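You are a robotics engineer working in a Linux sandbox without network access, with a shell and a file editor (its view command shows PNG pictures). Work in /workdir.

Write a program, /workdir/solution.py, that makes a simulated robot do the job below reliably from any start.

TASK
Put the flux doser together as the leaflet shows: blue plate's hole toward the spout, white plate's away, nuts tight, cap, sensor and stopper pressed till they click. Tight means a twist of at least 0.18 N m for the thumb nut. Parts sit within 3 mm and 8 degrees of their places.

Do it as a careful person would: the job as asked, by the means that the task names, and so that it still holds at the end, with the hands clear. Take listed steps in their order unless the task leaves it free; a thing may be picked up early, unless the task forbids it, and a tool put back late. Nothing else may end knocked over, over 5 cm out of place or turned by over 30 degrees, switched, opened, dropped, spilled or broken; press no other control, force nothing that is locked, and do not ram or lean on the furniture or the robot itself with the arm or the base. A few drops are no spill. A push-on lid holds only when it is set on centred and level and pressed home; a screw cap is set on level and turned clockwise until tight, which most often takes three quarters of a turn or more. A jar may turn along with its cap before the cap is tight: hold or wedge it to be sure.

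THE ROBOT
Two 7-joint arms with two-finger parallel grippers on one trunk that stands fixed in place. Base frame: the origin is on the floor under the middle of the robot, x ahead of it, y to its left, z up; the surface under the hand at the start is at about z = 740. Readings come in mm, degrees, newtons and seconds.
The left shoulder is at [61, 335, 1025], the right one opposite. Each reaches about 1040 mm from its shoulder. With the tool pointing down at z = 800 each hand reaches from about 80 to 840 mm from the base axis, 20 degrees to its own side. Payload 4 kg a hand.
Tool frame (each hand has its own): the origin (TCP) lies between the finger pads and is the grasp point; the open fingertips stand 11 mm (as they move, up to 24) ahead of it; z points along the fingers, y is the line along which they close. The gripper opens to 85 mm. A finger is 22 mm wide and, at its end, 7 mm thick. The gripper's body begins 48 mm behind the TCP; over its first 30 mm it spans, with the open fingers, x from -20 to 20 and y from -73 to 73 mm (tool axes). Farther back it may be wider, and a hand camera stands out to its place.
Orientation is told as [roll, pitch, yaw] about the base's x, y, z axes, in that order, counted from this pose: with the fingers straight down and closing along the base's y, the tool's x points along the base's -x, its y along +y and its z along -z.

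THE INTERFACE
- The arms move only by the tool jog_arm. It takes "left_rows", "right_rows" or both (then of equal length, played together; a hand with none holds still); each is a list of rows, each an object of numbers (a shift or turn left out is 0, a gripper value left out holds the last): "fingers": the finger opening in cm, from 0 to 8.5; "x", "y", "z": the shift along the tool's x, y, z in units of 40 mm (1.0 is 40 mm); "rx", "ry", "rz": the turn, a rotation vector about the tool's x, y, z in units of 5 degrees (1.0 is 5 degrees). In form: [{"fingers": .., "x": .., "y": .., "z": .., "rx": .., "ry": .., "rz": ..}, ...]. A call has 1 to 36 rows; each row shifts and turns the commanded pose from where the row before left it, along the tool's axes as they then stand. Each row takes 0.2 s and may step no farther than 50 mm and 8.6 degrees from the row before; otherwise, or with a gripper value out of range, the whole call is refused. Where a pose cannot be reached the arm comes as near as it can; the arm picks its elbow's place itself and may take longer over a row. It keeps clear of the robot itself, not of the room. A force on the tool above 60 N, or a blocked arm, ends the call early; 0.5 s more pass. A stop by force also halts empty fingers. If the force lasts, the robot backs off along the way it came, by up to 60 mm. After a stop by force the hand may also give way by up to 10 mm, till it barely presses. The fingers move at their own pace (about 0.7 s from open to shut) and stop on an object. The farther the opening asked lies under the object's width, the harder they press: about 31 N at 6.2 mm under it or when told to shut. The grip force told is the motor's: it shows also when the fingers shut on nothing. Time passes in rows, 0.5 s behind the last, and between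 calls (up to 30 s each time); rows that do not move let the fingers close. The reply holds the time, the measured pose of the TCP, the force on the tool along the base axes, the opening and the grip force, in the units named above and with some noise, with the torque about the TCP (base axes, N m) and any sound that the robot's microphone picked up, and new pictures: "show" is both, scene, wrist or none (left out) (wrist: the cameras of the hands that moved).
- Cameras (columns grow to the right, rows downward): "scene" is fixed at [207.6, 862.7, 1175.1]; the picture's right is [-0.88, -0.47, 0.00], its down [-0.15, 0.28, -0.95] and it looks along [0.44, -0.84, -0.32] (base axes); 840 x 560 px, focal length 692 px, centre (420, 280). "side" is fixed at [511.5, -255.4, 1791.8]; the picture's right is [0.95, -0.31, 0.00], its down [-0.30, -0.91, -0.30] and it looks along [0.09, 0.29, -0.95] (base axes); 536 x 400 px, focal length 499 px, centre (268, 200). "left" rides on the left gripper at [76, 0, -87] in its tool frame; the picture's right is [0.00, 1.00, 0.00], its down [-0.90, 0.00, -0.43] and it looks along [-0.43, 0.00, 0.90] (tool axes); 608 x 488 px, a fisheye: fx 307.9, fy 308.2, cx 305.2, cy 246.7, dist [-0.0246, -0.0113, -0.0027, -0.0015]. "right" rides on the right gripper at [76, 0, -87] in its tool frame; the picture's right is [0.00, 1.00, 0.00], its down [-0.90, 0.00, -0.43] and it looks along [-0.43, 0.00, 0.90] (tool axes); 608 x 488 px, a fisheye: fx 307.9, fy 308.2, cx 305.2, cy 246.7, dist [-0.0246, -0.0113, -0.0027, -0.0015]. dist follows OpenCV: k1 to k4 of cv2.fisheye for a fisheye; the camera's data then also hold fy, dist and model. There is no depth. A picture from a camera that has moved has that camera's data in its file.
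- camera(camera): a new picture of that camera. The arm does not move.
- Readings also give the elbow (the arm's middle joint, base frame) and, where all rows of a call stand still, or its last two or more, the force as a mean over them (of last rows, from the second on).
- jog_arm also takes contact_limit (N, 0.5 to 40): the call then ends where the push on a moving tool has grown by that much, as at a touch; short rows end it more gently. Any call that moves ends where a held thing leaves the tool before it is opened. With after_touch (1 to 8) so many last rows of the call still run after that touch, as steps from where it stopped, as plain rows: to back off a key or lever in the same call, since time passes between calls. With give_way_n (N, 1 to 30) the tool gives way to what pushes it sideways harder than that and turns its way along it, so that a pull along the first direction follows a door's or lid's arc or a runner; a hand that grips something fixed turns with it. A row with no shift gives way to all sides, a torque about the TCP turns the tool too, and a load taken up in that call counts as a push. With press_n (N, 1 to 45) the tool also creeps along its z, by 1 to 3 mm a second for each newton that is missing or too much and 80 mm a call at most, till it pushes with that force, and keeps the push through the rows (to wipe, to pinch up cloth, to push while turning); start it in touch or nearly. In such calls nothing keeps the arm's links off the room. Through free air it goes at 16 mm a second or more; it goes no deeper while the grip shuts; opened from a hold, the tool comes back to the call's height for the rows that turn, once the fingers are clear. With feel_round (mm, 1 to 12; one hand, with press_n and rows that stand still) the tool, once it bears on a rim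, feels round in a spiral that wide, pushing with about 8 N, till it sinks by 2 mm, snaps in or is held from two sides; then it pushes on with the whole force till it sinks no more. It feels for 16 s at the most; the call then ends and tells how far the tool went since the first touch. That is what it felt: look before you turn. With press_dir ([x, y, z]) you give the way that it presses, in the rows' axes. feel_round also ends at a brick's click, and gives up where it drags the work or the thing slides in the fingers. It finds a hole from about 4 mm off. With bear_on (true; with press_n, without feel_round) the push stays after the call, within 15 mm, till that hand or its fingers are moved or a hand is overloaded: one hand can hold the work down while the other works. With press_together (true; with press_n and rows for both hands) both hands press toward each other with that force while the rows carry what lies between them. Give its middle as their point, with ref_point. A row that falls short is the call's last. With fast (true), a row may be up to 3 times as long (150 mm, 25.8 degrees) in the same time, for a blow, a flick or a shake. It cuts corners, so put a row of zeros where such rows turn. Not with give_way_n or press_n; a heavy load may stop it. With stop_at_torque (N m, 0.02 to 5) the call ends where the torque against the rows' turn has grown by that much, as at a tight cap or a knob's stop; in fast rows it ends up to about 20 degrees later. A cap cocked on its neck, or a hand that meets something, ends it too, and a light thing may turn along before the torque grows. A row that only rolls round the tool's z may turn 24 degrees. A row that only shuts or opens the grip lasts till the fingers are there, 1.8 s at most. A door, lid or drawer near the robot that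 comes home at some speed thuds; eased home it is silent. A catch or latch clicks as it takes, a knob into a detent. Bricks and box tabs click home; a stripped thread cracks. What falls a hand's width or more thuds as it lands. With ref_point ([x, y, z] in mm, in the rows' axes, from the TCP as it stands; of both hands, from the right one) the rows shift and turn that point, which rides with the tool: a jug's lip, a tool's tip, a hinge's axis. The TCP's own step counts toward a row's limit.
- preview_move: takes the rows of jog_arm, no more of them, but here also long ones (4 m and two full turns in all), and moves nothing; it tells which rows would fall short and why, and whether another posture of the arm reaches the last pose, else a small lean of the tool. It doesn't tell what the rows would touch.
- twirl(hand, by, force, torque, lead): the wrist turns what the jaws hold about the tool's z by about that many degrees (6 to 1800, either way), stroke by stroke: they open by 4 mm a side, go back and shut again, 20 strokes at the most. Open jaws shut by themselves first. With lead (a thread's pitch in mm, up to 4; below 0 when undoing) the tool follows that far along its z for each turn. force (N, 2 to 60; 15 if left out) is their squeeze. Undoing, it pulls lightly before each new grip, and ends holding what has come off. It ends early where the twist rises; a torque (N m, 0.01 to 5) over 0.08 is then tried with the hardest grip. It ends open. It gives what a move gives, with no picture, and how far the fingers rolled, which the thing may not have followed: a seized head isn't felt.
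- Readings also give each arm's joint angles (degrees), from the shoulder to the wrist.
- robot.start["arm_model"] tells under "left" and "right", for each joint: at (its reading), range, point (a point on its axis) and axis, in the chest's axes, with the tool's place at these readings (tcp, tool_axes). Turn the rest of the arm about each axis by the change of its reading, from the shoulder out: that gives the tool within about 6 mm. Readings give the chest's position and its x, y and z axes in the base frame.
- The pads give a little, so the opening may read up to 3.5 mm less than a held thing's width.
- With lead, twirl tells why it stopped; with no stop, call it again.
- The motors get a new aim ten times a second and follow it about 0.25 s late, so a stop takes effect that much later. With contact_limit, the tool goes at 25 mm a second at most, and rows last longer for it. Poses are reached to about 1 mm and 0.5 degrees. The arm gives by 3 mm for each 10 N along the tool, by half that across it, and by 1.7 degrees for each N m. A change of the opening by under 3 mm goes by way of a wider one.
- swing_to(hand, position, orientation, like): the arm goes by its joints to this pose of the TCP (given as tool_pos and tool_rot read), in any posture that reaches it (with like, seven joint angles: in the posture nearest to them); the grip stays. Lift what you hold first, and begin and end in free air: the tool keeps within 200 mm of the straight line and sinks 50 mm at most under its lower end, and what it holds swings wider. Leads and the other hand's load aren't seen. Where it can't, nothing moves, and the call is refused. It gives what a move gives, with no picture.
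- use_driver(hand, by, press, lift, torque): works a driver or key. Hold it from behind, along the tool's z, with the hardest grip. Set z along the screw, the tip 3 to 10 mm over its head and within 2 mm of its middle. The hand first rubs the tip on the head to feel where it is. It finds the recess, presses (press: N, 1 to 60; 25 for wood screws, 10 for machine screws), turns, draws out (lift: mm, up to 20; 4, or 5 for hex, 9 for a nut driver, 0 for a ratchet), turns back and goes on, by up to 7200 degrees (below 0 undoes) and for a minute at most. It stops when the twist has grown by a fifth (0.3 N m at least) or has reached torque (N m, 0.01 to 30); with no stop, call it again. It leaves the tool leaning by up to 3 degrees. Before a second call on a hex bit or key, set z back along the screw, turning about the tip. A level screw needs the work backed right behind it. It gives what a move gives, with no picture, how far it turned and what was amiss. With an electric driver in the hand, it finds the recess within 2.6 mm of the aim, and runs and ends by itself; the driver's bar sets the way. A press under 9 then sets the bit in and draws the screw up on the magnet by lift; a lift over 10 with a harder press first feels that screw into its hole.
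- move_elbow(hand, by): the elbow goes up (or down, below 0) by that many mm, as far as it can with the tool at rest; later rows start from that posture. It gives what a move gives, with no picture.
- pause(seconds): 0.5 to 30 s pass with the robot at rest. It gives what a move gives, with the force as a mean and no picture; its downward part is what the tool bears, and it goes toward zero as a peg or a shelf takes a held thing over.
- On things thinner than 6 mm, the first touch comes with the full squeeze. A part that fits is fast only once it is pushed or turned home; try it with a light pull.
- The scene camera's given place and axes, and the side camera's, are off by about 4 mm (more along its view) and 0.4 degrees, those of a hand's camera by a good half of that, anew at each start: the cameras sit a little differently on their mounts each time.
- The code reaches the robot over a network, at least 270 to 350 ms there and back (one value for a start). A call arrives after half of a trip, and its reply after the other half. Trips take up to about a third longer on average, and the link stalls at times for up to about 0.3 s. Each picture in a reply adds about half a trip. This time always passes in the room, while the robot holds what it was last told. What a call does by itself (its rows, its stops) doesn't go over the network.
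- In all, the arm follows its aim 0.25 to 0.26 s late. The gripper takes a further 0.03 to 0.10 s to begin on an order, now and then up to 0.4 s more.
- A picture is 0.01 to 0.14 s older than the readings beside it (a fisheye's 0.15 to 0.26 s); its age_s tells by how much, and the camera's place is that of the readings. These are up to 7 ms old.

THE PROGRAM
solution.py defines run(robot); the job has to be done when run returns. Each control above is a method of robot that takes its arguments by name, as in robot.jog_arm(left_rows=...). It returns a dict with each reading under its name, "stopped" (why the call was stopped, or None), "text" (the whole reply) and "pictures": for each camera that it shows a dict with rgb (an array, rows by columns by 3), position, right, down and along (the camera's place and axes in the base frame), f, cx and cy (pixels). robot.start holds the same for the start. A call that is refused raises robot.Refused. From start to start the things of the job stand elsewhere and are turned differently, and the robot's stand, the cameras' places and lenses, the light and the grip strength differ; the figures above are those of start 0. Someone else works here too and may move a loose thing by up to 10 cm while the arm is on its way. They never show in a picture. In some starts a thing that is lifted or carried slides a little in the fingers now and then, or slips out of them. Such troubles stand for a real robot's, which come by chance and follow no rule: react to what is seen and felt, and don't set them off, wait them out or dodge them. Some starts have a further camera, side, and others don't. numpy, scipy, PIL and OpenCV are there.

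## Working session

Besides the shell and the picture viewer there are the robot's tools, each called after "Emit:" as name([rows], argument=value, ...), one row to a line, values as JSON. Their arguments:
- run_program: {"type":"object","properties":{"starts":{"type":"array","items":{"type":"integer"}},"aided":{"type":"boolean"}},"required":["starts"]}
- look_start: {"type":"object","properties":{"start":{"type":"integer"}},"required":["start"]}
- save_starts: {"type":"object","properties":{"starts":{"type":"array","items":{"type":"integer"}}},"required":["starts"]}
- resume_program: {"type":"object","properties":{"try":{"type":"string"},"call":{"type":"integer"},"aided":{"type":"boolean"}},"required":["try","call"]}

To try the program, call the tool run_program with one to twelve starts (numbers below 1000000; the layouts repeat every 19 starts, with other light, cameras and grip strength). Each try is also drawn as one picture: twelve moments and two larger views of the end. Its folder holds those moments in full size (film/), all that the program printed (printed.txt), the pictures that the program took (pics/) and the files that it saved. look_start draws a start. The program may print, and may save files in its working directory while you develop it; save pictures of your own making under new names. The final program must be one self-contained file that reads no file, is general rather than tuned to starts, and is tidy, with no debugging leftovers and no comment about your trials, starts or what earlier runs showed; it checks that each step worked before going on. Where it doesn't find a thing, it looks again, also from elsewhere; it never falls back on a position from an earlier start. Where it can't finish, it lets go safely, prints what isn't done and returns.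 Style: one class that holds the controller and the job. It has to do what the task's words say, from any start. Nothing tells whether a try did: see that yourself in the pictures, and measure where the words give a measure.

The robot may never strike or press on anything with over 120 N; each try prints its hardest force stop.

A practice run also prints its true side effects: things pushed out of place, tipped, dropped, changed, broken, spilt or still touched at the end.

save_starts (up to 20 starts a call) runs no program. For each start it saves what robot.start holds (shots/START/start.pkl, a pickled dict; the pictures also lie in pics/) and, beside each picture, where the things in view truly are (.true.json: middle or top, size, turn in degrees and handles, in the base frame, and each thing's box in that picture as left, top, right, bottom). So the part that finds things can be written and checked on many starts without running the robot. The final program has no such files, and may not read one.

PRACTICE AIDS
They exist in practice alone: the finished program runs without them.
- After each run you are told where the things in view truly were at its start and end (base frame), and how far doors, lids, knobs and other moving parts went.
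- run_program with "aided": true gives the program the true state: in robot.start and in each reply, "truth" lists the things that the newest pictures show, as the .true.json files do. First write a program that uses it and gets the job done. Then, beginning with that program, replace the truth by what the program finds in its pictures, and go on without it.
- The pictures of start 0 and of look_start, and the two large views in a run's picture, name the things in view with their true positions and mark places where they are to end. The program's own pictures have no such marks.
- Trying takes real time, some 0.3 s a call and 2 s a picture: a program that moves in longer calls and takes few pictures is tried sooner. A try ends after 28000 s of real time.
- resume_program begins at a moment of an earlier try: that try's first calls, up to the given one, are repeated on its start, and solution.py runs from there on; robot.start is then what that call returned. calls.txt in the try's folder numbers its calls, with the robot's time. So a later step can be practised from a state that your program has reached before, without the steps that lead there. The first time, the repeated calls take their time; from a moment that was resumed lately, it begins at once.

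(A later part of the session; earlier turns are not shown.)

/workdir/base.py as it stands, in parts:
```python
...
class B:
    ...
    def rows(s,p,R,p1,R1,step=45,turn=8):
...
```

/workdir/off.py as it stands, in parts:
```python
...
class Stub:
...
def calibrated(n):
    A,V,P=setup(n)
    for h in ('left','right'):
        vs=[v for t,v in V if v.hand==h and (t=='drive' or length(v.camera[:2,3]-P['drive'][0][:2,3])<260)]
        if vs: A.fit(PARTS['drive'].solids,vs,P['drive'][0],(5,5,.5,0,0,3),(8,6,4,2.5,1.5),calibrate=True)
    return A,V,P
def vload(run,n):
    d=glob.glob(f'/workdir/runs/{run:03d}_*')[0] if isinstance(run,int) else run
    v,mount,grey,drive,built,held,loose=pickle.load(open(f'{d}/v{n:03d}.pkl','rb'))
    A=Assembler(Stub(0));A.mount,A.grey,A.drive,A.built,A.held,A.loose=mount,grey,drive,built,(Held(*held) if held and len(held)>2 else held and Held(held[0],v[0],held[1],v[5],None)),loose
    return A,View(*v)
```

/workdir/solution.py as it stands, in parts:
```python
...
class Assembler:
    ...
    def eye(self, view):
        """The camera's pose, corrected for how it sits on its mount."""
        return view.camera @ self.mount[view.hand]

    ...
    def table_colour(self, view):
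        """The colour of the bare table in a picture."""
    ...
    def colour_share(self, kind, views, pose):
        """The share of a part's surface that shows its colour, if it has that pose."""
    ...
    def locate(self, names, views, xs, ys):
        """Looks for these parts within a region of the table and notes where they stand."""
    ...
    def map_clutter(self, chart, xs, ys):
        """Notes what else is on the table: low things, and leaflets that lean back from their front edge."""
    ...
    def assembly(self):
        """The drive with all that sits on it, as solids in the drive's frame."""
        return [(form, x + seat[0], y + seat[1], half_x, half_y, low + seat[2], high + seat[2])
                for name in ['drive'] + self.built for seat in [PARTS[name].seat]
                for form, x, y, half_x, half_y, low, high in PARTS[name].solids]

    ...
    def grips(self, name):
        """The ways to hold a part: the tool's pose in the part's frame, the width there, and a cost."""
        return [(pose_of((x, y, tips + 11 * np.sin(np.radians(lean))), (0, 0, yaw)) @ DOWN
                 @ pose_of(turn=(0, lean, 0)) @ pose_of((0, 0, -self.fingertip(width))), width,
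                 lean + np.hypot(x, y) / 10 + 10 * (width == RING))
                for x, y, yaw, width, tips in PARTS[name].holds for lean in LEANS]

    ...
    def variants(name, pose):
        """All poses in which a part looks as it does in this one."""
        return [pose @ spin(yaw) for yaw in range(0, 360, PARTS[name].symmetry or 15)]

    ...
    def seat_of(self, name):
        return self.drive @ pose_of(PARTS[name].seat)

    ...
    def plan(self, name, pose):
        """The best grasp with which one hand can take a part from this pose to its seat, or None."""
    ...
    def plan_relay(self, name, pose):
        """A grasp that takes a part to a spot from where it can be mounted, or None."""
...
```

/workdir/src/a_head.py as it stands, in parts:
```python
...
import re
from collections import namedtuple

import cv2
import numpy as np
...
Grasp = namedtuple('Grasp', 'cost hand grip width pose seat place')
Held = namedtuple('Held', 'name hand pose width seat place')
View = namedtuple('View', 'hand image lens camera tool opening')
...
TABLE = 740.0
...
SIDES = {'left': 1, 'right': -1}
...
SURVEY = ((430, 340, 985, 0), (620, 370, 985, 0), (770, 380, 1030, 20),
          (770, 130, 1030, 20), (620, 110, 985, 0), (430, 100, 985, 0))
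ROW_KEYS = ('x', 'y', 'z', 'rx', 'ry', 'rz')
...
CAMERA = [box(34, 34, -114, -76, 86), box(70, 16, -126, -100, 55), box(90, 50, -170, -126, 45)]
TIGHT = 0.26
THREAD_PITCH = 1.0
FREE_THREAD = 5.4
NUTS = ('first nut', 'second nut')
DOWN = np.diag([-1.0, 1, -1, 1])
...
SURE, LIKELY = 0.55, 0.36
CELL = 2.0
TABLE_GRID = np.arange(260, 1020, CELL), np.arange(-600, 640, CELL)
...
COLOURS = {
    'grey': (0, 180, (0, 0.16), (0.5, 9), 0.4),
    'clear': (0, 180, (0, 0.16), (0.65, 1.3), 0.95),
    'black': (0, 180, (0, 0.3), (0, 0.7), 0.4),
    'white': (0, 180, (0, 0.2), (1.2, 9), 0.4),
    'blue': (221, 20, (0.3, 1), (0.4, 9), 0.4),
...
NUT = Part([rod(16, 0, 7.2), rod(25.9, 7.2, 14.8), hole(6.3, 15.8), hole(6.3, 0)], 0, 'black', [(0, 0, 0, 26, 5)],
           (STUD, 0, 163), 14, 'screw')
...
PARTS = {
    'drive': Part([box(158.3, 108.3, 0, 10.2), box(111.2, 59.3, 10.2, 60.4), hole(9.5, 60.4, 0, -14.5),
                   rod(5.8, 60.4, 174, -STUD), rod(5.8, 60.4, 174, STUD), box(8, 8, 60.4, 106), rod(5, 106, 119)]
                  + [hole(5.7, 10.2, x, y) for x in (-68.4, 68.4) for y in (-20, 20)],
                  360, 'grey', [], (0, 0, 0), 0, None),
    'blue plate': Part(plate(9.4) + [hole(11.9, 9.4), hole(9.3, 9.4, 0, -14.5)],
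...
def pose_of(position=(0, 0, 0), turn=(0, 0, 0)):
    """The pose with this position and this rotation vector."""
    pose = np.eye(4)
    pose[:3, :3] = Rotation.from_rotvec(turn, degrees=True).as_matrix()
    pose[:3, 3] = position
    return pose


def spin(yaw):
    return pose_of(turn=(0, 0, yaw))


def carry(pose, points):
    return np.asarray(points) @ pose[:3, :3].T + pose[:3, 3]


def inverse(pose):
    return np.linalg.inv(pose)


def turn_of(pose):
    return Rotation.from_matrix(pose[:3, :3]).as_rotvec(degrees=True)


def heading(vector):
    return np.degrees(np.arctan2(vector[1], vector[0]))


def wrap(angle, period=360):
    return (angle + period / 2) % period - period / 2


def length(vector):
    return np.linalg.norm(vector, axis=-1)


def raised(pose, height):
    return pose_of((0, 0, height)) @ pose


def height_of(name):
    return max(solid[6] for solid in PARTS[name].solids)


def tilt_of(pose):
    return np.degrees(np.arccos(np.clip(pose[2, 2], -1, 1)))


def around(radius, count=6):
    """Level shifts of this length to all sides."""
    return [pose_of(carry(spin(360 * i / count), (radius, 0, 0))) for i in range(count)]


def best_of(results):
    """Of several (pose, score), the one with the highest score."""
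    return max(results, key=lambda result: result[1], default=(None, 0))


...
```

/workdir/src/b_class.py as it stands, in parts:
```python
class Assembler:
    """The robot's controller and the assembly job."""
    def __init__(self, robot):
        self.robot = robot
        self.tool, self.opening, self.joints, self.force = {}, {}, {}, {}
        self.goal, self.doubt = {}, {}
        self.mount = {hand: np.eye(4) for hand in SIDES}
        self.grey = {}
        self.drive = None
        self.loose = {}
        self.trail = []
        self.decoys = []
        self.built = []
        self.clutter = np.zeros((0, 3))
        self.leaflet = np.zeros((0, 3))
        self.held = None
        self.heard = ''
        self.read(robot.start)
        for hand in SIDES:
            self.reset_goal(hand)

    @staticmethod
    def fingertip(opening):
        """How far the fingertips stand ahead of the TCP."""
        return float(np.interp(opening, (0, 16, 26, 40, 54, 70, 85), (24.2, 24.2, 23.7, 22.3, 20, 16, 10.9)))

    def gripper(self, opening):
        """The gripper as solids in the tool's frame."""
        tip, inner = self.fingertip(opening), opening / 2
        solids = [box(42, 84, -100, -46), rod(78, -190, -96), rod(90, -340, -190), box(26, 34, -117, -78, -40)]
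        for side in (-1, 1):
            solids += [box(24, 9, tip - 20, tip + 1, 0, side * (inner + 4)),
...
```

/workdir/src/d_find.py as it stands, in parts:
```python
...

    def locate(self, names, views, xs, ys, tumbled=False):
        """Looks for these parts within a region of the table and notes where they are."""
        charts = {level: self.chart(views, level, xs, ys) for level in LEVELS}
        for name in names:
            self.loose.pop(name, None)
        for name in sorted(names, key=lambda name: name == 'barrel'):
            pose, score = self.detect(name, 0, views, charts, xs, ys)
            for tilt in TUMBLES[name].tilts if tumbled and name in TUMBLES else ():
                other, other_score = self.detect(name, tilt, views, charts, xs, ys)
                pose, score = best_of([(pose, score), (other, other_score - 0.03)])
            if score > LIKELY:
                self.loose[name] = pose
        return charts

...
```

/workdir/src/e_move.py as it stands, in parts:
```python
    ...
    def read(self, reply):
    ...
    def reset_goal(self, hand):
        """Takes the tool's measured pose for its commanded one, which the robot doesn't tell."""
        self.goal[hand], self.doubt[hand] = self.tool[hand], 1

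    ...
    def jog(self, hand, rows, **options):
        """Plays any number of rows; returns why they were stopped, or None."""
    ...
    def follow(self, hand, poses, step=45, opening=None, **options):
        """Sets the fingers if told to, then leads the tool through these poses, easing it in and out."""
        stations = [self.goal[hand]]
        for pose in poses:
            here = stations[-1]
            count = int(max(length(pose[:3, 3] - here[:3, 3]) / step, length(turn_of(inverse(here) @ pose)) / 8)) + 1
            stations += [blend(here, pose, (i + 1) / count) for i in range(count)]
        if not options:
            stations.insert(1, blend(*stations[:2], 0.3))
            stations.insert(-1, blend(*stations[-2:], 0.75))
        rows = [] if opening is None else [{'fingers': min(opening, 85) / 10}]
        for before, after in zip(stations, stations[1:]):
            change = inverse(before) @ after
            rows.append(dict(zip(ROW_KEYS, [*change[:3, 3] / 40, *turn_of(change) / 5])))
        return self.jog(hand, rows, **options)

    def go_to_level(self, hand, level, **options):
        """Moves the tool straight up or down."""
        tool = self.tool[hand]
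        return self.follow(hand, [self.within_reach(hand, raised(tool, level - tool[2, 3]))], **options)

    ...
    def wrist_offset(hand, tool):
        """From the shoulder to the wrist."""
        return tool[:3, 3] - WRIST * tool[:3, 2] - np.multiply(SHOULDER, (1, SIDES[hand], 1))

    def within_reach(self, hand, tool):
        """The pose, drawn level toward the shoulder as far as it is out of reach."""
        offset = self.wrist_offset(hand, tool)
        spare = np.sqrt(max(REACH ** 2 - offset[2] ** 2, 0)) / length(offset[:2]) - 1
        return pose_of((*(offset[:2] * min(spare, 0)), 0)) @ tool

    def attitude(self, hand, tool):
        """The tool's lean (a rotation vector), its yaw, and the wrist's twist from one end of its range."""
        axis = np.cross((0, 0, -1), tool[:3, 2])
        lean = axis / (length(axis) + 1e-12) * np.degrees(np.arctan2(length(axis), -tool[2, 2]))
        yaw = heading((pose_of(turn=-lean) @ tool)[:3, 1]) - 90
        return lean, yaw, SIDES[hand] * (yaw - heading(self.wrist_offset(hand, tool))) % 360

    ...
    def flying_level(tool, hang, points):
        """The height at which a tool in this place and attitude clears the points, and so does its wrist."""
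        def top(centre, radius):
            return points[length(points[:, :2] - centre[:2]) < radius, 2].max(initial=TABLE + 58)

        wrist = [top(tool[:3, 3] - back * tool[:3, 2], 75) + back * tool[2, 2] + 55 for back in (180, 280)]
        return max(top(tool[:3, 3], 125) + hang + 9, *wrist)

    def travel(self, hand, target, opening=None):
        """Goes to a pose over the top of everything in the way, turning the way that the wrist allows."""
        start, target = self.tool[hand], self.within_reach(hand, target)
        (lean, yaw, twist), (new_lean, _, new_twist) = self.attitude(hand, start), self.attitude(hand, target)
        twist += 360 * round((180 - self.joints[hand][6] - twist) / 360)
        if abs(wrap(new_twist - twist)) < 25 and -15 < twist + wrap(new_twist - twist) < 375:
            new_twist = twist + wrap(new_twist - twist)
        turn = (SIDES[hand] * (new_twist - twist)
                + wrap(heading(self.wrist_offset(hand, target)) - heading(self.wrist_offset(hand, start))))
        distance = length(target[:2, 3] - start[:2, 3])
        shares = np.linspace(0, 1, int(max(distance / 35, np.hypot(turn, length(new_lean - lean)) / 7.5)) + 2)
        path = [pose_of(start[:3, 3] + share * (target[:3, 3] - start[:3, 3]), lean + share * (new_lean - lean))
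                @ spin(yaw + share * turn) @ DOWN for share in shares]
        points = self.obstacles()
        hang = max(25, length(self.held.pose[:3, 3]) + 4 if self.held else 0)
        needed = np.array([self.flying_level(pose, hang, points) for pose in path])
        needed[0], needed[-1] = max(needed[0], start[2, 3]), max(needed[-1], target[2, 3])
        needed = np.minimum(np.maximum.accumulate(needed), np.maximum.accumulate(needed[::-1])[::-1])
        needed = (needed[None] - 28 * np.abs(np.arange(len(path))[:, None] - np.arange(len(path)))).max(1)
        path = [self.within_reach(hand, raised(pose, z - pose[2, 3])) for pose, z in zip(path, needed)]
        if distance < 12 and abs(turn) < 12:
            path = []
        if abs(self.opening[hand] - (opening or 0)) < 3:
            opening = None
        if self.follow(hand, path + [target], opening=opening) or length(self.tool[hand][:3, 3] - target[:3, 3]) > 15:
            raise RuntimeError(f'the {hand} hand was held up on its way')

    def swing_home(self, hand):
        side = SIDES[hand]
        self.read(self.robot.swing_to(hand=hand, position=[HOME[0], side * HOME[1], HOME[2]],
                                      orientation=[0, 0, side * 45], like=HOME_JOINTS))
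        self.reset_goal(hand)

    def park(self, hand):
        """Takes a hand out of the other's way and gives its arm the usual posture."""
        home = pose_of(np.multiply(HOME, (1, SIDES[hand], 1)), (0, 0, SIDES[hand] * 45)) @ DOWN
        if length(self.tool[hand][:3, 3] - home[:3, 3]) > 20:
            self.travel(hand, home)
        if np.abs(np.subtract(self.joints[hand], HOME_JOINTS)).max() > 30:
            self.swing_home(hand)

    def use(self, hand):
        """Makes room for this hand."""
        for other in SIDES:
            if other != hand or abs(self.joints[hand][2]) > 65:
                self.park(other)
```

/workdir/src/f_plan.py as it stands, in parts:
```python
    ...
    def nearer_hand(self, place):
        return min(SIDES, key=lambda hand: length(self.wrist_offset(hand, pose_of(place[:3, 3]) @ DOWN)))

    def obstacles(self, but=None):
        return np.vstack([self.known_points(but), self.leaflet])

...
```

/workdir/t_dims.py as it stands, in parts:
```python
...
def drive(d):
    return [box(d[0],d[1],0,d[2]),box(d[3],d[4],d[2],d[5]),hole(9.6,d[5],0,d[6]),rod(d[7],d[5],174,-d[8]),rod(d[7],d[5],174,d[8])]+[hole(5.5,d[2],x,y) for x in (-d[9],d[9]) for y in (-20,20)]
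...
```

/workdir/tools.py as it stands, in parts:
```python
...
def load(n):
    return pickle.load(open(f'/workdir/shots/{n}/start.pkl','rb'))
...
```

View /workdir/start0/pics/000_side.png

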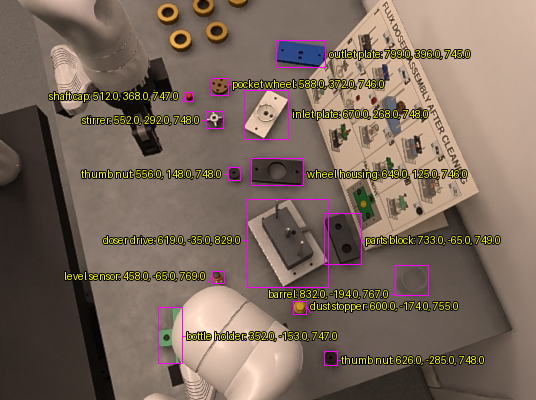

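```bash
cd /workdir && cat > src/g_job.py <<'EOF'

    # ---- Looking around ----

    def sweep(self, hand):
        """Pictures of this hand's half of the table; after a trouble they are taken from elsewhere."""
        self.use(hand)
        views, side, shift = [], SIDES[hand], 25 * (self.troubles % 3)
        for x, y, z, lean in SURVEY:
            station = pose_of((x - shift, side * (y + shift), z), (0, 0, side * 35))
            self.travel(hand, station @ pose_of(turn=(0, -lean, 0)) @ DOWN, 85)
            views.append(self.look(hand))
        self.grey[hand] = np.median([self.table_colour(view) for view in views], 0)
        return views

    def look_from(self, hand, place, twist, aside, height):
        """A picture of a place on the table, taken with this twist of the wrist."""
        self.use(hand)
        outward = heading(self.wrist_offset(hand, pose_of(place[:3, 3]) @ DOWN))
        tool = pose_of((*place[:2, 3], TABLE + height), (0, 0, outward + SIDES[hand] * twist)) @ pose_of((aside, 0, 0))
        tool = self.within_reach(hand, tool @ DOWN)
        lift = max(0, self.flying_level(tool, self.obstacles()) - tool[2, 3])
        self.travel(hand, raised(tool, lift), None if self.held else 85)
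        return self.look(hand)

    def looks_around(self, place):
        """Pictures of a place from two sides, one by one."""
        hand = self.held.hand if self.held else self.nearer_hand(place)
        for twist in (90, 270):
            yield self.look_from(hand, place, twist + 30 * (self.troubles % 3 - 1), 30, 225)

    def calibrate(self, hand, views):
        """Finds how the hand's camera sits on its mount, by looking at the drive from four sides."""
        views = [view for view in views if view.hand == hand and length(view.camera[:2, 3] - self.drive[:2, 3]) < 260]
        views += [self.look_from(hand, self.drive, twist, aside, 215)
                  for twist, aside in ((40, 0), (125, 30), (215, 60), (305, 0))]
        self.drive, share = self.fit(PARTS['drive'].solids, views, self.drive, (5, 5, 0, 0, 0, 3), (8, 6, 4, 2.5, 1.5),
                                     calibrate=True)
        if share < LIKELY:
            self.mount[hand] = np.eye(4)
            raise RuntimeError('the drive does not look the same from all sides')

    def survey(self):
        """Finds the drive, the parts and what else is on the table."""
        self.drive = None
        for hand in SIDES:
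            self.swing_home(hand)
        views = self.sweep('left') + self.sweep('right')
        charts = self.locate(list(PARTS), views, *TABLE_GRID)
        if 'drive' not in self.loose:
            raise RuntimeError('the drive is nowhere to be seen')
        self.drive = self.loose.pop('drive')
        self.map_clutter(charts[10], *TABLE_GRID)
        for hand in ('right', 'left'):
            self.calibrate(hand, views)
        self.loose = {name: self.examine(name, views, pose, 4)[0] for name, pose in self.loose.items()}
        return True

    def search(self, name):
        """Looks for a part around the places where it has been, then all over the table."""
        views = []
        for place in self.trail:
            for view in self.looks_around(place):
                views.append(view)
                self.locate([name], views, *grid_around(place), tumbled=True)
                if name in self.loose:
                    return
        self.locate([name], views + self.sweep('left') + self.sweep('right'), *TABLE_GRID, tumbled=True)
        if name not in self.loose:
            raise RuntimeError(f'the {name} is nowhere to be seen')

    def track_drive(self, view, screens=()):
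        """Corrects the pose of the drive, which slides easily; returns whether the picture shows it."""
        solids = self.assembly()
        best = self.fit(solids, [view], self.drive, (1, 1, 0, 0, 0, 0.5), (3, 2, 1.5), screens=screens)
        if best[1] < 0.52:
            guesses = [shift @ self.drive for shift in around(5)] + [self.drive @ spin(yaw) for yaw in (-3, 0, 3)]
            pose, share = best_of([self.fit(solids, [view], guess, (4, 4, 0, 0, 0, 3), (8, 6, 4, 2.5, 1.5), screens=screens)
                                   for guess in guesses])
            best = best_of([best, (pose, share - 0.04)])
        if best[1] > 0.4:
            self.drive = best[0]
        return best[1] > 0.4

    def find_drive(self):
        """Looks for the drive where it was and around there; returns the picture that showed it."""
        views, last = [], self.drive
        for view in self.looks_around(last):
            views.append(view)
            if self.track_drive(view):
                return view
        self.locate(['drive'], views, *grid_around(last))
        if 'drive' not in self.loose:
            raise RuntimeError('the drive is nowhere to be seen')
        self.drive = min(self.variants('housing', self.loose.pop('drive')), key=lambda pose: -pose[:, 0] @ last[:, 0])
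        return views[-1]

    def seat_score(self, name, view):
        """How well a picture shows the part on its seat; a nut may still stand higher."""
        part = PARTS[name]
        heights = (1, 3, 6) if part.fastening == 'screw' else (0,)
        return max(self.fit(part.solids, [view], raised(self.seat_of(name), height), (1, 1, 0.5, 0, 0, 2), (3, 2, 1.5))[1]
                   for height in heights)

    # ---- Handling a part ----

    def pick(self, name, grasp):
        """Takes a close look at a part and grips it."""
        hand = grasp.hand
        self.use(hand)
        self.travel(hand, raised(grasp.pose @ grasp.grip, 65), grasp.width + 18)
        pose, score = self.examine(name, [self.look(hand)], grasp.pose, 4)
        self.trail = [self.loose.pop(name)]
        if score < LIKELY:
            self.decoys.append(grasp.pose)
            raise RuntimeError(f'the {name} is not where it was')
        if length(turn_of(inverse(grasp.pose) @ pose)) > 20 or length(pose[:3, 3] - grasp.pose[:3, 3]) > 12:
            self.loose[name] = pose
            raise RuntimeError(f'the {name} lies differently than it seemed')
        tool = pose @ grasp.grip
        self.follow(hand, [self.within_reach(hand, raised(tool, 45)), tool], 10, contact_limit=5)
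        if self.tool[hand][2, 3] > tool[2, 3] + 3:
            tips = [(0, side * (self.opening[hand] / 2 + 12), 10) for side in (-1, 1)]
            self.clutter = np.vstack([self.clutter, carry(tool, tips)])
            raise RuntimeError(f'something is in the way at the {name}')
        self.jog(hand, [{'fingers': 0}])
        if abs(self.opening[hand] - grasp.width) > 4:
            raise RuntimeError(f'the fingers missed the {name}')
        held = inverse(self.tool[hand]) @ pose
        held[1, 3] = inverse(grasp.grip)[1, 3]
        self.held = Held(name, hand, held, self.opening[hand], grasp.seat, pose if grasp.place is None else grasp.place, 0)

    def measure_held(self, view):
        """Finds how the held part sits between the fingers; it may have slid, tipped or turned there."""
        part, pose = PARTS[self.held.name], view.tool @ self.held.pose
        turn = 3 if part.symmetry else 0
        best = self.fit(part.solids, [view], pose, (2, 0.5, 0.3, 0, 0, turn), (4, 2.5, 1.5), view.tool)
        if best[1] < 0.62:
            pads = view.tool @ pose_of((0, 0, self.fingertip(self.held.width) - 4))
            guesses = [pads @ pose_of((x, 0, z), (0, tip, 0)) @ inverse(pads) @ pose for x, z, tip in
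                       ((0, 0, 0), (0, 4, 0), (0, 8, 0), (4, 2, 0), (-4, 2, 0), (0, 2, 10), (0, 2, -10))]
            guesses += [pose @ spin(yaw) for yaw in (-9, 9) if turn]
            pose, share = best_of([self.fit(part.solids, [view], guess, (3, 0.5, 3, 0.3, 5, turn), (8, 4, 2.5, 1.5), view.tool)
                                   for guess in guesses])
            best = best_of([best, (pose, share - 0.18)])
        self.held = self.held._replace(pose=inverse(view.tool) @ best[0])

    def let_go(self, hand, level):
        """Opens the fingers a little and draws the hand up."""
        self.held = None
        self.go_to_level(hand, max(level, self.tool[hand][2, 3] + 25), step=30, opening=self.opening[hand] + 10)

    def set_down(self):
        """Stands the held part on its place on the table."""
        name, hand, place = self.held.name, self.held.hand, self.held.place
        self.travel(hand, raised(place @ inverse(self.held.pose), 30))
        self.measure_held(self.look(hand))
        tool = place @ inverse(self.held.pose)
        self.follow(hand, [raised(tool, 15), raised(tool, -6)], 4, contact_limit=3)
        self.loose[name] = place
        self.let_go(hand, self.tool[hand][2, 3] + 65)

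    def aim(self):
        """Brings the held part over its seat; returns the tool's pose for the part to be home."""
        part, hand = PARTS[self.held.name], self.held.hand
        self.travel(hand, raised(self.drive @ self.held.seat @ inverse(self.held.pose), part.entry + 16))
        view = self.look(hand)
        self.measure_held(view)
        self.held = self.held._replace(tries=self.held.tries + 1)
        if not self.track_drive(view, [(part.solids, view.tool @ self.held.pose)]) and self.held.tries == 1:
            raise RuntimeError('the drive is not where it was')
        return self.drive @ self.held.seat @ inverse(self.held.pose)

    def lower(self, home, stop):
        """Lowers the held part, feeling it past every rim that it catches on, till it is within stop of home."""
        hand, entry = self.held.hand, PARTS[self.held.name].entry
        path = [self.within_reach(hand, raised(home, entry + 6)), raised(home, entry + 2), raised(home, -4)]
        for _ in range(4):
            before = self.tool[hand][2, 3]
            self.follow(hand, path, 5, contact_limit=7)
            if self.tool[hand][2, 3] - home[2, 3] > stop:
                self.jog(hand, [{}] * 3, press_n=10, feel_round=3)
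            if self.tool[hand][2, 3] - home[2, 3] <= stop:
                return
            if len(path) == 1 and self.tool[hand][2, 3] > before - 2:
                break
            path = [pose_of((*self.tool[hand][:2, 3], home[2, 3] - 4), turn_of(home))]
        raise RuntimeError(f'the {self.held.name} does not go in')

    def press_till_click(self):
        forces = [16, 24, 32]
        while not re.search('heard:.*(snap|click)', self.heard):
            if not forces:
                raise RuntimeError(f'the {self.held.name} did not click')
            self.jog(self.held.hand, [{}] * 5, press_n=forces.pop(0))

    def mount_held(self):
        """Puts the held part on its seat and makes it fast."""
        name, hand = self.held.name, self.held.hand
        part = PARTS[name]
        home = self.aim()
        self.heard = ''
        self.lower(home, {'rest': 3, 'click': 5, 'screw': 9}[part.fastening])
        if part.fastening == 'click':
            self.press_till_click()
        self.held, self.trail = None, [self.drive]
        if part.fastening == 'screw':
            self.run_down(name, hand)
        self.let_go(hand, TABLE + 210)
        view = self.look(hand)
        self.track_drive(view, [(part.solids, self.seat_of(name))])
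        if self.seat_score(name, view) < 0.2:
            raise RuntimeError(f'the {name} does not show on its seat')

    def is_mounted(self, name):
        """Whether a part that left the fingers over the drive has come to sit in its place."""
        if not self.trail or length(self.trail[-1][:2, 3] - self.drive[:2, 3]) > 70:
            return False
        view = self.find_drive()
        return (self.seat_score(name, view) > 0.3
                and self.colour_share(name, [view], self.seat_of(name)) > 0.5 * COLOURS[PARTS[name].colour][4])

    def install(self, name):
        """Takes a part to its seat or, if no hand can, to a better spot; returns whether it is mounted."""
        if not self.held and name not in self.loose:
            if self.is_mounted(name):
                self.built.append(name)
                return True
            self.search(name)
        if not self.held:
            grasp = self.plan(name, self.loose[name]) or self.plan_relay(name, self.loose[name])
            if grasp is None:
                self.trail = [self.loose.pop(name)]
                raise RuntimeError(f'the {name} cannot be gripped where it lies')
            self.pick(name, grasp)
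        if self.held.seat is None or self.held.tries > 1:
            self.set_down()
            return False
        self.mount_held()
        self.built.append(name)
        return True

    # ---- The nuts ----

    def nut_stance(self, name, hand, height):
        """The tool's pose for turning a nut that stands this high over its seat."""
        grip = self.grips(name)[0][0]
        position = carry(self.seat_of(name), grip[:3, 3] + (0, 0, height))
        return pose_of(position, (0, 0, self.attitude(hand, self.goal[hand])[1])) @ DOWN

    def run_down(self, name, hand):
        """Runs a nut down its stud in long strokes of the wrist, till it is about to touch the holder."""
        step = 23.5
        lead = THREAD_PITCH * step / 360
        to_go = int(FREE_THREAD / lead)
        self.follow(hand, [self.nut_stance(name, hand, FREE_THREAD)], opening=36)
        while to_go > 0:
            back = int((160 + SIDES[hand] * self.joints[hand][6]) / step)
            self.jog(hand, [{'fingers': 3.6}] + [{'rz': -step / 5}] * back)
            count = min(to_go, int((160 - SIDES[hand] * self.joints[hand][6]) / step))
            centring = row_between(self.goal[hand], self.nut_stance(name, hand, 0.6 + to_go * lead))
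            stroke = [centring, {'fingers': 2.3}] + [{'z': lead / 40, 'rz': step / 5}] * count
            if self.jog(hand, stroke, stop_at_torque=0.12) or not count:
                return
            to_go -= count

    def turn_nut(self, name, by):
        """Turns a nut on its stud till it is tight, or back by so many degrees; returns how far it went."""
        hand = self.nearer_hand(self.drive)
        self.use(hand)
        outward = heading(self.wrist_offset(hand, self.seat_of(name) @ DOWN))
        self.travel(hand, pose_of(carry(self.seat_of(name), (0, 0, 65)), (0, 0, outward + 180)) @ DOWN, 38)
        self.track_drive(self.look(hand))
        stance = self.nut_stance(name, hand, 1)
        self.follow(hand, [raised(stance, 25), stance], 10, contact_limit=6)
        if self.tool[hand][2, 3] > stance[2, 3] + 4:
            raise RuntimeError(f'the fingers do not get round the {name}')
        rolled = 0
        for _ in range(4):
            text = self.read(self.robot.twirl(hand=hand, by=by, torque=TIGHT, lead=THREAD_PITCH * np.sign(by)))['text']
            self.reset_goal(hand)
            rolled += sum(abs(float(angle)) for angle in re.findall(r'rolled: (-?[\d.]+)', text))
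            slipped = re.search(r'at about ([\d.]+) N', text)
            if by < 0 or 'torque asked for' in text or slipped and float(slipped.group(1)) > 0.22:
                self.let_go(hand, TABLE + 225)
                return rolled
        raise RuntimeError(f'the {name} does not get tight')

    def holder_tilt(self, hand):
        """By how many degrees the holder's end under the first nut lies lower than the other."""
        view = self.look(hand)
        self.track_drive(view)
        seat, nuts = self.seat_of('holder'), [(NUT.solids, self.seat_of(name)) for name in NUTS]
        pose, _ = best_of([self.fit(PARTS['holder'].solids, [view], seat @ pose_of((0, 0, abs(tilt) / 2), (0, tilt, 0)),
                                    (1, 1, 1, 0.3, 2, 0.5), (4, 2.5, 1.5), screens=nuts) for tilt in (-3, 0, 3)])
        return turn_of(inverse(seat) @ pose)[1]

    def tighten_nuts(self):
        """Tightens the nuts in turn; the holder rocks on the barrel, so neither may run ahead."""
        order = NUTS[::-1]
        for _ in range(3):
            for turn, name in enumerate(order * 2):
                if self.turn_nut(name, 900) < 45 and turn:
                    break
            tilt = self.holder_tilt(self.active)
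            if abs(tilt) < 1.5:
                return True
            order = NUTS[::-1] if tilt > 0 else NUTS
            self.turn_nut(order[1], -(12 * np.radians(abs(tilt)) + 0.6) / THREAD_PITCH * 360)
        raise RuntimeError('the holder does not come level')

    # ---- The job ----

    def recover(self):
        """Lifts the working hand clear after a trouble, letting go of what is stuck, and looks after the drive."""
        hand = self.active
        at_drive = self.drive is not None and length(self.tool[hand][:2, 3] - self.drive[:2, 3]) < 70
        level = max(self.tool[hand][2, 3], TABLE + (225 if at_drive else 95))
        if not self.held or self.go_to_level(hand, level, step=15, contact_limit=10):
            self.trail += [self.tool[hand]] if self.held else []
            self.let_go(hand, level)
        if at_drive:
            self.find_drive()

    def persist(self, step):
        """Repeats a step, clearing up after each trouble, till it tells that it is done; returns whether it is."""
        self.trail, self.decoys, self.troubles, troubled = [], [], 0, False
        for _ in range(ATTEMPTS):
            try:
                if troubled:
                    troubled = False
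                    self.recover()
                if step():
                    return True
            except (RuntimeError, ValueError, self.robot.Refused) as trouble:
                print(f'Trouble: {trouble}.')
                self.troubles, troubled = self.troubles + 1, True
        return False

    def withdraw(self):
        """Puts back what is still held and takes both hands clear."""
        if self.held:
            self.set_down()
        self.let_go(self.active, TABLE)
        for hand in SIDES:
            self.park(hand)
        return True

    def assemble(self):
        steps = [('finding the drive', self.survey)]
        for name in list(PARTS)[1:]:
            steps.append((f'mounting the {name}', partial(self.install, name)))
            if name == NUTS[-1]:
                steps.append(('tightening the nuts', self.tighten_nuts))
        while steps and self.persist(steps[0][1]):
            steps.pop(0)
        self.persist(self.withdraw)
        print(f'Not done: {", ".join(title for title, _ in steps)}.' if steps else 'The flux doser is assembled.')
EOF
cat > src/z_run.py <<'EOF'


def run(robot):
    Assembler(robot).assemble()
EOF
python3 - <<'EOF'
import re
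def sub(f,a,b,n=1):
    s=open(f).read(); assert s.count(a)>=1,(f,a); open(f,'w').write(s.replace(a,b) if n==0 else s.replace(a,b,n))
H='src/a_head.py'
sub(H,"from collections import namedtuple\n","from collections import namedtuple\nfrom functools import partial\n")
sub(H,"'name hand pose width seat place')","'name hand pose width seat place tries')")
sub(H,"TIGHT = 0.26\n","ATTEMPTS = 14\nTIGHT = 0.26\n")
sub(H,"def best_of(results):",'''def grid_around(place):
    return [np.arange(middle - 190, middle + 190, CELL) for middle in place[:2, 3]]


def row_between(before, after):
    """The row that moves the tool from one pose to another."""
    change = inverse(before) @ after
    return dict(zip(ROW_KEYS, [*change[:3, 3] / 40, *turn_of(change) / 5]))


def best_of(results):''')
E='src/e_move.py'
sub(E,'''        for before, after in zip(stations, stations[1:]):
            change = inverse(before) @ after
            rows.append(dict(zip(ROW_KEYS, [*change[:3, 3] / 40, *turn_of(change) / 5])))
        return self.jog(hand, rows, **options)''','''        return self.jog(hand, rows + list(map(row_between, stations, stations[1:])), **options)''')
sub(E,'''    @staticmethod
    def flying_level(tool, hang, points):
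        """The height at which a tool in this place and attitude clears the points, and so does its wrist."""''','''    def flying_level(self, tool, points):
        """The height at which a tool in this place and attitude clears the points with its wrist and its load."""''')
sub(E,'''        wrist = [top(''','''        hang = max(25, length(self.held.pose[:3, 3]) + 4 if self.held else 0)
        wrist = [top(''')
sub(E,'''        hang = max(25, length(self.held.pose[:3, 3]) + 4 if self.held else 0)
        needed = np.array([self.flying_level(pose, hang, points) for pose in path])''','''        needed = np.array([self.flying_level(pose, points) for pose in path])''')
sub(E,'''                self.park(other)
''','''                self.park(other)
        self.active = hand
''')
B='src/b_class.py'
sub(B,"        self.held = None\n","        self.active = 'left'\n        self.held = None\n        self.troubles = 0\n")
EOF
cat > dev.py <<'EOF'


# ======== development harness ========
import pickle, os, time as _time, traceback, sys
np.set_printoptions(suppress=True, precision=2, linewidth=200)
LOG = open('log.txt', 'w')
def log(*a): _print(*a, file=LOG, flush=True)
_print = print
def print(*a, **k):
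    if 'file' not in k: log('!!', *a)
    e = sys.exc_info()[1]
    if e is not None and not isinstance(e, RuntimeError): log(traceback.format_exc())
    _print(*a, **k)
def p6(T): return np.r_[T[:3, 3], turn_of(T)]
def t6(T): return np.r_[T[:3, 3], Rotation.from_matrix((T @ DOWN)[:3, :3]).as_euler('xyz', degrees=True)]
class Spy:
    def __init__(s, robot, n=0): s.r = robot; s.start = robot.start; s.Refused = robot.Refused; s.n = n; s.last = None; s.told = 0
    def __getattr__(s, k):
        f = getattr(s.r, k)
        def g(**a):
            r = f(**a); s.n += 1; s.last = r
            h = a.get('hand') or a.get('camera') or ('left' if 'left_rows' in a else 'right')
            b = {x: (len(v) if x.endswith('rows') else v) for x, v in a.items() if x not in ('hand', 'like', 'position', 'orientation')}
            known = [l for l in r.get('text', '').split('\n') if l.strip() and not l.startswith(('left_', 'right_', 'time', 'chest', 'left joints', 'right joints', 'truth', 'stops so'))]
            txt = ' | '.join(known)
            if 'the force on the tool changed by as much' in txt: txt = txt.split('stopped in')[0] + 'TOUCH ' + txt.split('stopped in row ')[1][:2]
            if h + '_tool_pos' in r and k != 'camera':
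                F = np.array(r[h + '_contact_force'])
                log('#%d' % s.n, int(r['time']), k[:3], h[0], *['%s=%s' % (x[-4:], v) for x, v in b.items()], *r[h + '_tool_pos'], '/', *r[h + '_tool_rot'], *(['F', *F, 'T', *r[h + '_wrist_torque']] if length(F) > 2.5 else []), 'w%s' % r[h + '_width'], *(['q', *[int(q) for q in r[h + '_joint angles']]] if max(map(abs, r[h + '_tool_rot'][:2])) > 34 else []), txt[:500])
            elif k != 'camera': log('#%d' % s.n, k, h, txt)
            return r
        return g
class Dev(Assembler):
    quiet = False
    def look(s, hand):
        v = Assembler.look(s, hand)
        pickle.dump((tuple(v), s.mount, s.grey, s.drive, s.built, s.held and tuple(s.held), s.loose), open('v%03d.pkl' % s.robot.n, 'wb'))
        s.truth = s.robot.last.get('truth') or []
        if s.truth: pickle.dump(s.truth, open('t%03d.pkl' % s.robot.n, 'wb'))
        return v
    def true_of(s, name, pose):
        key = {'blue plate': 'outlet', 'white plate': 'inlet', 'wheel': 'pocket', 'first nut': 'nut', 'second nut': 'nut'}.get(name, name)
        mid = carry(pose, (0, 15.5 * (name == 'holder'), height_of(name) / 2 + .5))
        c = [t for t in getattr(s, 'truth', []) if key in t['name']]
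        if not c: return 'no truth'
        t = min(c, key=lambda t: length(t['centre'] - mid))
        return 'TRUE %s off %s tilt %s' % (name, np.round(t['centre'] - mid, 1), t.get('tilt'))
    def measure_held(s, view):
        p = s.held.pose; s.fits = []; Assembler.measure_held(s, view); d = s.held.pose @ inverse(p)
        log('   held@%d' % s.robot.n, 'moved', (s.held.pose - p)[:3, 3], turn_of(d), 'shares', s.fits[0], max(s.fits), s.true_of(s.held.name, view.tool @ s.held.pose), 'own tilt %.1f' % tilt_of(view.tool @ s.held.pose))
    def track_drive(s, view, screens=()):
        p = s.drive; s.fits = []; r = Assembler.track_drive(s, view, screens)
        log('   drive@%d' % s.robot.n, r, (s.drive - p)[:2, 3], '%.2f' % turn_of(inverse(p) @ s.drive)[2], 'shares', s.fits[0], max(s.fits), s.true_of('drive', s.drive)[10:26]); return r
    def seat_score(s, name, view):
        r = Assembler.seat_score(s, name, view); log('   seated@%d %.2f col %.2f' % (s.robot.n, r, s.colour_share(name, [view], s.seat_of(name))), s.true_of(name, s.seat_of(name))); return r
    def holder_tilt(s, hand):
        r = Assembler.holder_tilt(s, hand); log('   holder tilt %.2f' % r, *[s.true_of(n, s.seat_of(n)) for n in ('holder',) + NUTS]); return r
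    def fit(s, solids, views, pose, *a, **k):
        r = Assembler.fit(s, solids, views, pose, *a, **k); s.fits = getattr(s, 'fits', [])[-50:] + [round(r[1], 2)]
        if k.get('calibrate'): log('   calibrated', round(r[1], 2), p6(s.mount[views[0].hand]))
        return r
    def examine(s, kind, views, pose, scatter=0):
        r = Assembler.examine(s, kind, views, pose, scatter)
        if scatter and len(views) == 1: log('   close@%d' % s.robot.n, (r[0] - pose)[:2, 3], '%.1f score %.2f' % (turn_of(r[0] @ inverse(pose))[2], r[1]), s.true_of(kind, r[0]))
        return r
    def detect(s, name, tilt, views, *a):
        r = Assembler.detect(s, name, tilt, views, *a)
        if s.drive is not None or r[1] < .5: log('   detect@%d' % s.robot.n, name, tilt, '%.2f' % r[1], *([] if r[0] is None else [r[0][:2, 3], s.true_of(name, r[0])]))
        return r
    def pick(s, name, g):
        log('== pick', name, round(g.cost, 1), g.hand, t6(g.grip), 'at', g.pose[:3, 3], 'tilt %d' % tilt_of(g.pose), *([] if g.place is None else ['to', g.place[:3, 3], 'tilt %d' % tilt_of(g.place)])); return Assembler.pick(s, name, g)
    def aim(s):
        home = Assembler.aim(s); log('   home', t6(home)); return home
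    def persist(s, step):
        t = _time.process_time(); r = Assembler.persist(s, step)
        tag = step.args[0] if hasattr(step, 'args') else step.__name__
        pickle.dump({k: v for k, v in s.__dict__.items() if k not in ('robot', 'held', 'heard')}, open('state_%d.pkl' % s.robot.n, 'wb')); log('CHECKPOINT', tag, r, s.robot.n, 'cpu %d' % (_time.process_time() - t))
        return r
def make(robot, resume=None):
    A = Dev(Spy(robot, int(resume.split('_')[-1][:-4]) if resume else 0))
    if resume:
        A.__dict__.update(pickle.load(open(resume, 'rb'))); A.read(robot.start)
        for h in SIDES: A.reset_goal(h)
    return A
EOF
cat > x1.py <<'EOF'
def run(robot):
    try: make(robot).assemble()
    except Exception: traceback.print_exc(file=sys.stdout)
EOF
cat > lg.py <<'EOF'
import sys,re,glob
d=glob.glob('/workdir/runs/%03d_start%s'%(int(sys.argv[1]),sys.argv[2]))[0]
a,b=(int(sys.argv[3]),int(sys.argv[4])) if len(sys.argv)>4 else (0,9999)
n=0
for l in open(d+'/log.txt'):
    m=re.match(r'#(\d+)|   \w+@(\d+)',l)
    if m: n=int(m.group(1) or m.group(2))
    if a<=n<=b: print(re.sub(r'\s+',' ',l.rstrip()).replace('; the commanded pose is now the measured one','').replace('the left tool went since the first touch','went').replace('the right tool went since the first touch','went')[:200])
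EOF
python3 - <<'EOF'
s=open('/workdir/off.py').read()
i=s.index('    A=Assembler(Stub(0));A.mount')
s=s[:i]+'''    A=Assembler(Stub(0));A.mount,A.grey,A.drive,A.built,A.loose=mount,grey,drive,built,loose
    A.held=held and (Held(*held) if len(held)==7 else Held(*held[:4],None,None,0))
    return A,View(*v)
'''
open('/workdir/off.py','w').write(s)
EOF
python3 build.py && python3 build.py x1.py && python3 -m pyflakes solution.py 2>&1 | head
```

```text
1278 lines
1361 lines
python3.13: No module named pyflakes
```

```bash
cd /workdir && python3 - <<'EOF'
def sub(f,a,b):
    s=open(f).read(); assert s.count(a)==1,(f,a); open(f,'w').write(s.replace(a,b))
sub('src/g_job.py',"""        self.drive = min(self.variants('housing', self.loose.pop('drive')), key=lambda pose: -pose[:, 0] @ last[:, 0])
""","""        found = self.loose.pop('drive')
        self.drive = found if found[:, 0] @ last[:, 0] > 0 else found @ spin(180)
""")
EOF
cat > t2.py <<'EOF'
from off import *
import sys
xs,ys=TABLE_GRID
for n in map(int,sys.argv[1:]):
    A,V,P=calibrated(n); t0=time.time()
    vs=[v for t,v in V if t!='drive']
    mount=A.mount; A.mount={h:np.eye(4) for h in SIDES}
    ex=A.examine; log={}
    def examine(k,v,p,s=0):
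        r=ex(k,v,p,s); log.setdefault(k,[]).append(r[1]); return r
    A.examine=examine
    charts=A.locate(list(PARTS),vs,xs,ys)
    A.drive=A.loose.pop('drive'); A.map_clutter(charts[10],xs,ys)
    A.mount=mount; first={k:max(l) for k,l in log.items()}
    A.drive=ex('drive',vs,A.drive,4)[0]
    A.loose={k:ex(k,vs,p,4)[0] for k,p in A.loose.items()}
    P['second nut']=P['first nut']
    out=[]
    for k in PARTS:
        p=A.drive if k=='drive' else A.loose.get(k)
        e=99 if p is None else min(length(p[:2,3]-t[:2,3]) for t in P[k])
        ok=e<3 and any(length(p[:2,3]-t[:2,3])<3 and (not PARTS[k].symmetry or abs(wrap(turn_of(inverse(t)@p)[2],PARTS[k].symmetry))<3) for t in P[k])
        if not ok or first.get(k,0)<.5: out.append('%s %s%.2f e%.1f'%(k[:4],'' if ok else 'MISS ',first.get(k,0),e))
    t1=time.time()
    pickle.dump({k:v for k,v in A.__dict__.items() if k not in('robot','examine')},open(f'/tmp/state{n}.pkl','wb'))
    pl=[]
    for k in list(PARTS)[1:]:
        if k not in A.loose: continue
        g=A.plan(k,A.loose[k])
        if g is None:
            r=A.plan_relay(k,A.loose[k])
            pl.append('%s:%s'%(k[:4],'RELAY %s%d w%d lean%d %s'%(r.hand[0],r.cost,r.width,np.degrees(np.arccos(-r.grip[2,2]))+.5,r.place[:2,3].astype(int)) if r else 'NONE'))
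        elif g.cost>25: pl.append('%s:%s%d'%(k[:4],g.hand[0],g.cost))
        A.built.append(k);del A.loose[k]
    print(n,', '.join(out),'|',', '.join(pl),int(t1-t0),int(time.time()-t1),flush=True)
EOF
export OMP_NUM_THREADS=1 OPENBLAS_NUM_THREADS=1
(timeout 560 python3 t2.py 19 20 21 22 23 24 25 26 27 28 > o1.txt 2>&1 &) ; timeout 560 python3 t2.py 29 30 31 32 33 34 35 36 37 > o2.txt 2>&1; sleep 15; cat o1.txt o2.txt
```

```text
19 driv 0.49 e1.5, sens 0.47 e1.1 | blue:RELAY l10 w54 lean8 [440 210], barr:RELAY r16 w52 lean16 [ 725 -225] 31 3
20 blue 0.46 e0.4, seco 0.48 e0.5 | hous:RELAY l22 w54 lean16 [485 180] 26 3
21  |  20 3
22 driv 0.49 e1.0, cap 0.46 e0.9, barr 0.40 e1.1 | whit:RELAY l25 w46 lean16 [725 300] 29 3
23 driv 0.45 e0.5, blue 0.48 e1.0, stir 0.49 e1.5, barr 0.46 e0.2, sens 0.47 e0.8 |  28 1
24  |  24 2
25 blue 0.48 e1.1, whee 0.41 e0.4, hous 0.49 e1.1, whit 0.40 e1.0, stir 0.46 e0.4, cap 0.49 e1.1, seco 0.46 e0.9 | blue:l31, cap:RELAY l18 w16 lean16 [590 105], seco:RELAY r9 w26 lean8 [ 635 -225] 26 4
26 cap 0.48 e1.2, barr 0.49 e1.8, seco 0.49 e1.2, sens 0.47 e2.1 |  27 1
27 driv 0.45 e0.6, sens 0.43 e0.6 | whit:l42, cap:RELAY l18 w16 lean16 [725 300], seco:RELAY l10 w26 lean8 [725 195] 23 3
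29 driv 0.49 e0.3, whit 0.48 e0.6, barr 0.49 e0.9, sens 0.45 e0.6 | stir:RELAY l10 w25 lean8 [620  60] 30 4
30 barr 0.46 e0.9, seco 0.44 e1.1, sens 0.40 e0.8 |  29 2
31 seco 0.47 e0.8 | whee:RELAY l16 w40 lean16 [590 255], whit:RELAY l16 w54 lean8 [725 165], firs:RELAY r16 w26 lean16 [ 545 -150] 24 4
32 stir 0.46 e1.0, cap 0.46 e1.9, sens 0.46 e0.8 | cap:RELAY l24 w16 lean24 [590 105], sens:RELAY r16 w18 lean16 [ 680 -180] 33 3
33 sens 0.38 e1.0 | hous:RELAY l15 w54 lean8 [530 255], whit:RELAY l32 w46 lean24 [545 300], hold:RELAY r3 w54 lean0 [ 575 -120], stop:RELAY r3 w16 lean0 [ 590 -105] 23 5
34 sens 0.47 e1.2 |  19 2
35 sens 0.47 e1.5 | stir:RELAY l36 w25 lean32 [725 300], firs:RELAY r0 w26 lean0 [ 515 -180] 22 3
36 driv 0.47 e0.3 |  23 2
37  | cap:RELAY l32 w16 lean32 [710 300] 18 3
```

```bash
cd /workdir && python3 - <<'EOF'
def sub(f,a,b):
    s=open(f).read(); assert s.count(a)==1,(f,a); open(f,'w').write(s.replace(a,b))
G='src/g_job.py'
sub(G,'''        views = [view for view in views if view.hand == hand and length(view.camera[:2, 3] - self.drive[:2, 3]) < 260]
        views += [self.look_from(hand, self.drive, twist, aside, 215)
                  for twist, aside in ((40, 0), (125, 30), (215, 60), (305, 0))]
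        self.drive, share = self.fit(PARTS['drive'].solids, views, self.drive, (5, 5, 0, 0, 0, 3), (8, 6, 4, 2.5, 1.5),
                                     calibrate=True)
''','''        views += [self.look_from(hand, self.drive, twist, aside, 215)
                  for twist, aside in ((40, 0), (125, 30), (215, 60), (305, 0))]
        near = [view for view in views if view.hand == hand and length(view.camera[:2, 3] - self.drive[:2, 3]) < 260]
        self.drive, share = self.fit(PARTS['drive'].solids, near, self.drive, (5, 5, 0, 0, 0, 3), (8, 6, 4, 2.5, 1.5),
                                     calibrate=True)
''')
sub(G,'''"""Finds how the hand's camera sits on its mount, by looking at the drive from four sides."""''','''"""Finds how the hand's camera sits on its mount, by adding four views of the drive to these."""''')
sub(G,'''        self.drive = None
        for hand''','''        self.drive, self.loose = None, {}
        for hand''')
sub(G,'''        charts = self.locate(list(PARTS), views, *TABLE_GRID)
''','''        charts = self.locate(['drive', 'white plate'], views, *TABLE_GRID, least=0.2)
''')
sub(G,'''        self.loose = {name: self.examine(name, views, pose, 4)[0] for name, pose in self.loose.items()}
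''','''        self.map_clutter(self.locate(list(PARTS)[1:], views, *TABLE_GRID)[10], *TABLE_GRID)
''')
sub('src/d_find.py',"def locate(self, names, views, xs, ys, tumbled=False):","def locate(self, names, views, xs, ys, tumbled=False, least=LIKELY):")
sub('src/d_find.py',"if score > LIKELY:","if score > least:")
s=open('t2.py').read()
a=s.index("    charts=A.locate(list"); b=s.index("    P['second nut']")
s=s[:a]+'''    charts=A.locate(['drive','white plate'],vs,xs,ys,least=.2)
    A.drive=A.loose.pop('drive'); A.map_clutter(charts[10],xs,ys); nl=len(A.leaflet)
    A.mount=mount; log.pop('white plate'); vs=[v for t,v in V]
    A.drive=ex('drive',vs,A.drive,4)[0]
    A.map_clutter(A.locate(list(PARTS)[1:],vs,xs,ys)[10],xs,ys); first={k:max(l) for k,l in log.items()}
    print('leaf',nl//30,len(A.leaflet)//30,end=' ')
'''+s[b:]
s=s.replace("first.get(k,0)<.5:","first.get(k,0)<.55:")
open('t2.py','w').write(s)
EOF
export OMP_NUM_THREADS=1 OPENBLAS_NUM_THREADS=1
timeout 570 python3 t2.py 19 20 21 22 23 24 25 26 27 28 > o1.txt 2>&1 & timeout 570 python3 t2.py 29 30 31 32 33 34 35 36 37 > o2.txt 2>&1; wait; cat o1.txt o2.txt | cut -d'|' -f1
```

```text
leaf 90 83 19 driv 0.49 e1.1, stir 0.52 e0.6, cap 0.49 e1.2, sens 0.52 e0.1 
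leaf 150 150 20 driv 0.52 e0.7 
leaf 61 52 21  
leaf 118 116 22 driv 0.49 e0.9, barr 0.44 e0.3, sens 0.54 e0.4 
leaf 120 129 23 driv 0.45 e0.6, barr 0.44 e0.4, sens 0.43 e1.0 
leaf 77 75 24  
leaf 73 80 25  
leaf 77 78 26 driv 0.55 e1.8, sens 0.53 e1.4 
leaf 71 69 27 driv 0.45 e0.7, sens 0.54 e1.1 
leaf 146 142 28 barr 0.54 e2.3, sens 0.51 e1.5 
n16 [ 635 -285] 22 3
leaf 133 138 29 driv 0.49 e0.4, barr 0.54 e0.9 
leaf 125 117 30 driv 0.51 e1.0 
leaf 73 84 31 driv 0.53 e1.3, sens 0.46 e1.8 
leaf 107 102 32 driv 0.52 e1.4, whit 0.54 e1.7, cap 0.49 e1.9, barr 0.54 e0.4, stop 0.45 e0.9, sens 0.55 e1.5 
leaf 53 53 33 barr 0.48 e1.0, sens 0.44 e0.3 
leaf 74 78 34 sens 0.55 e0.7 
leaf 71 71 35  
leaf 96 88 36 driv 0.47 e0.4 
leaf 102 103 37  
```

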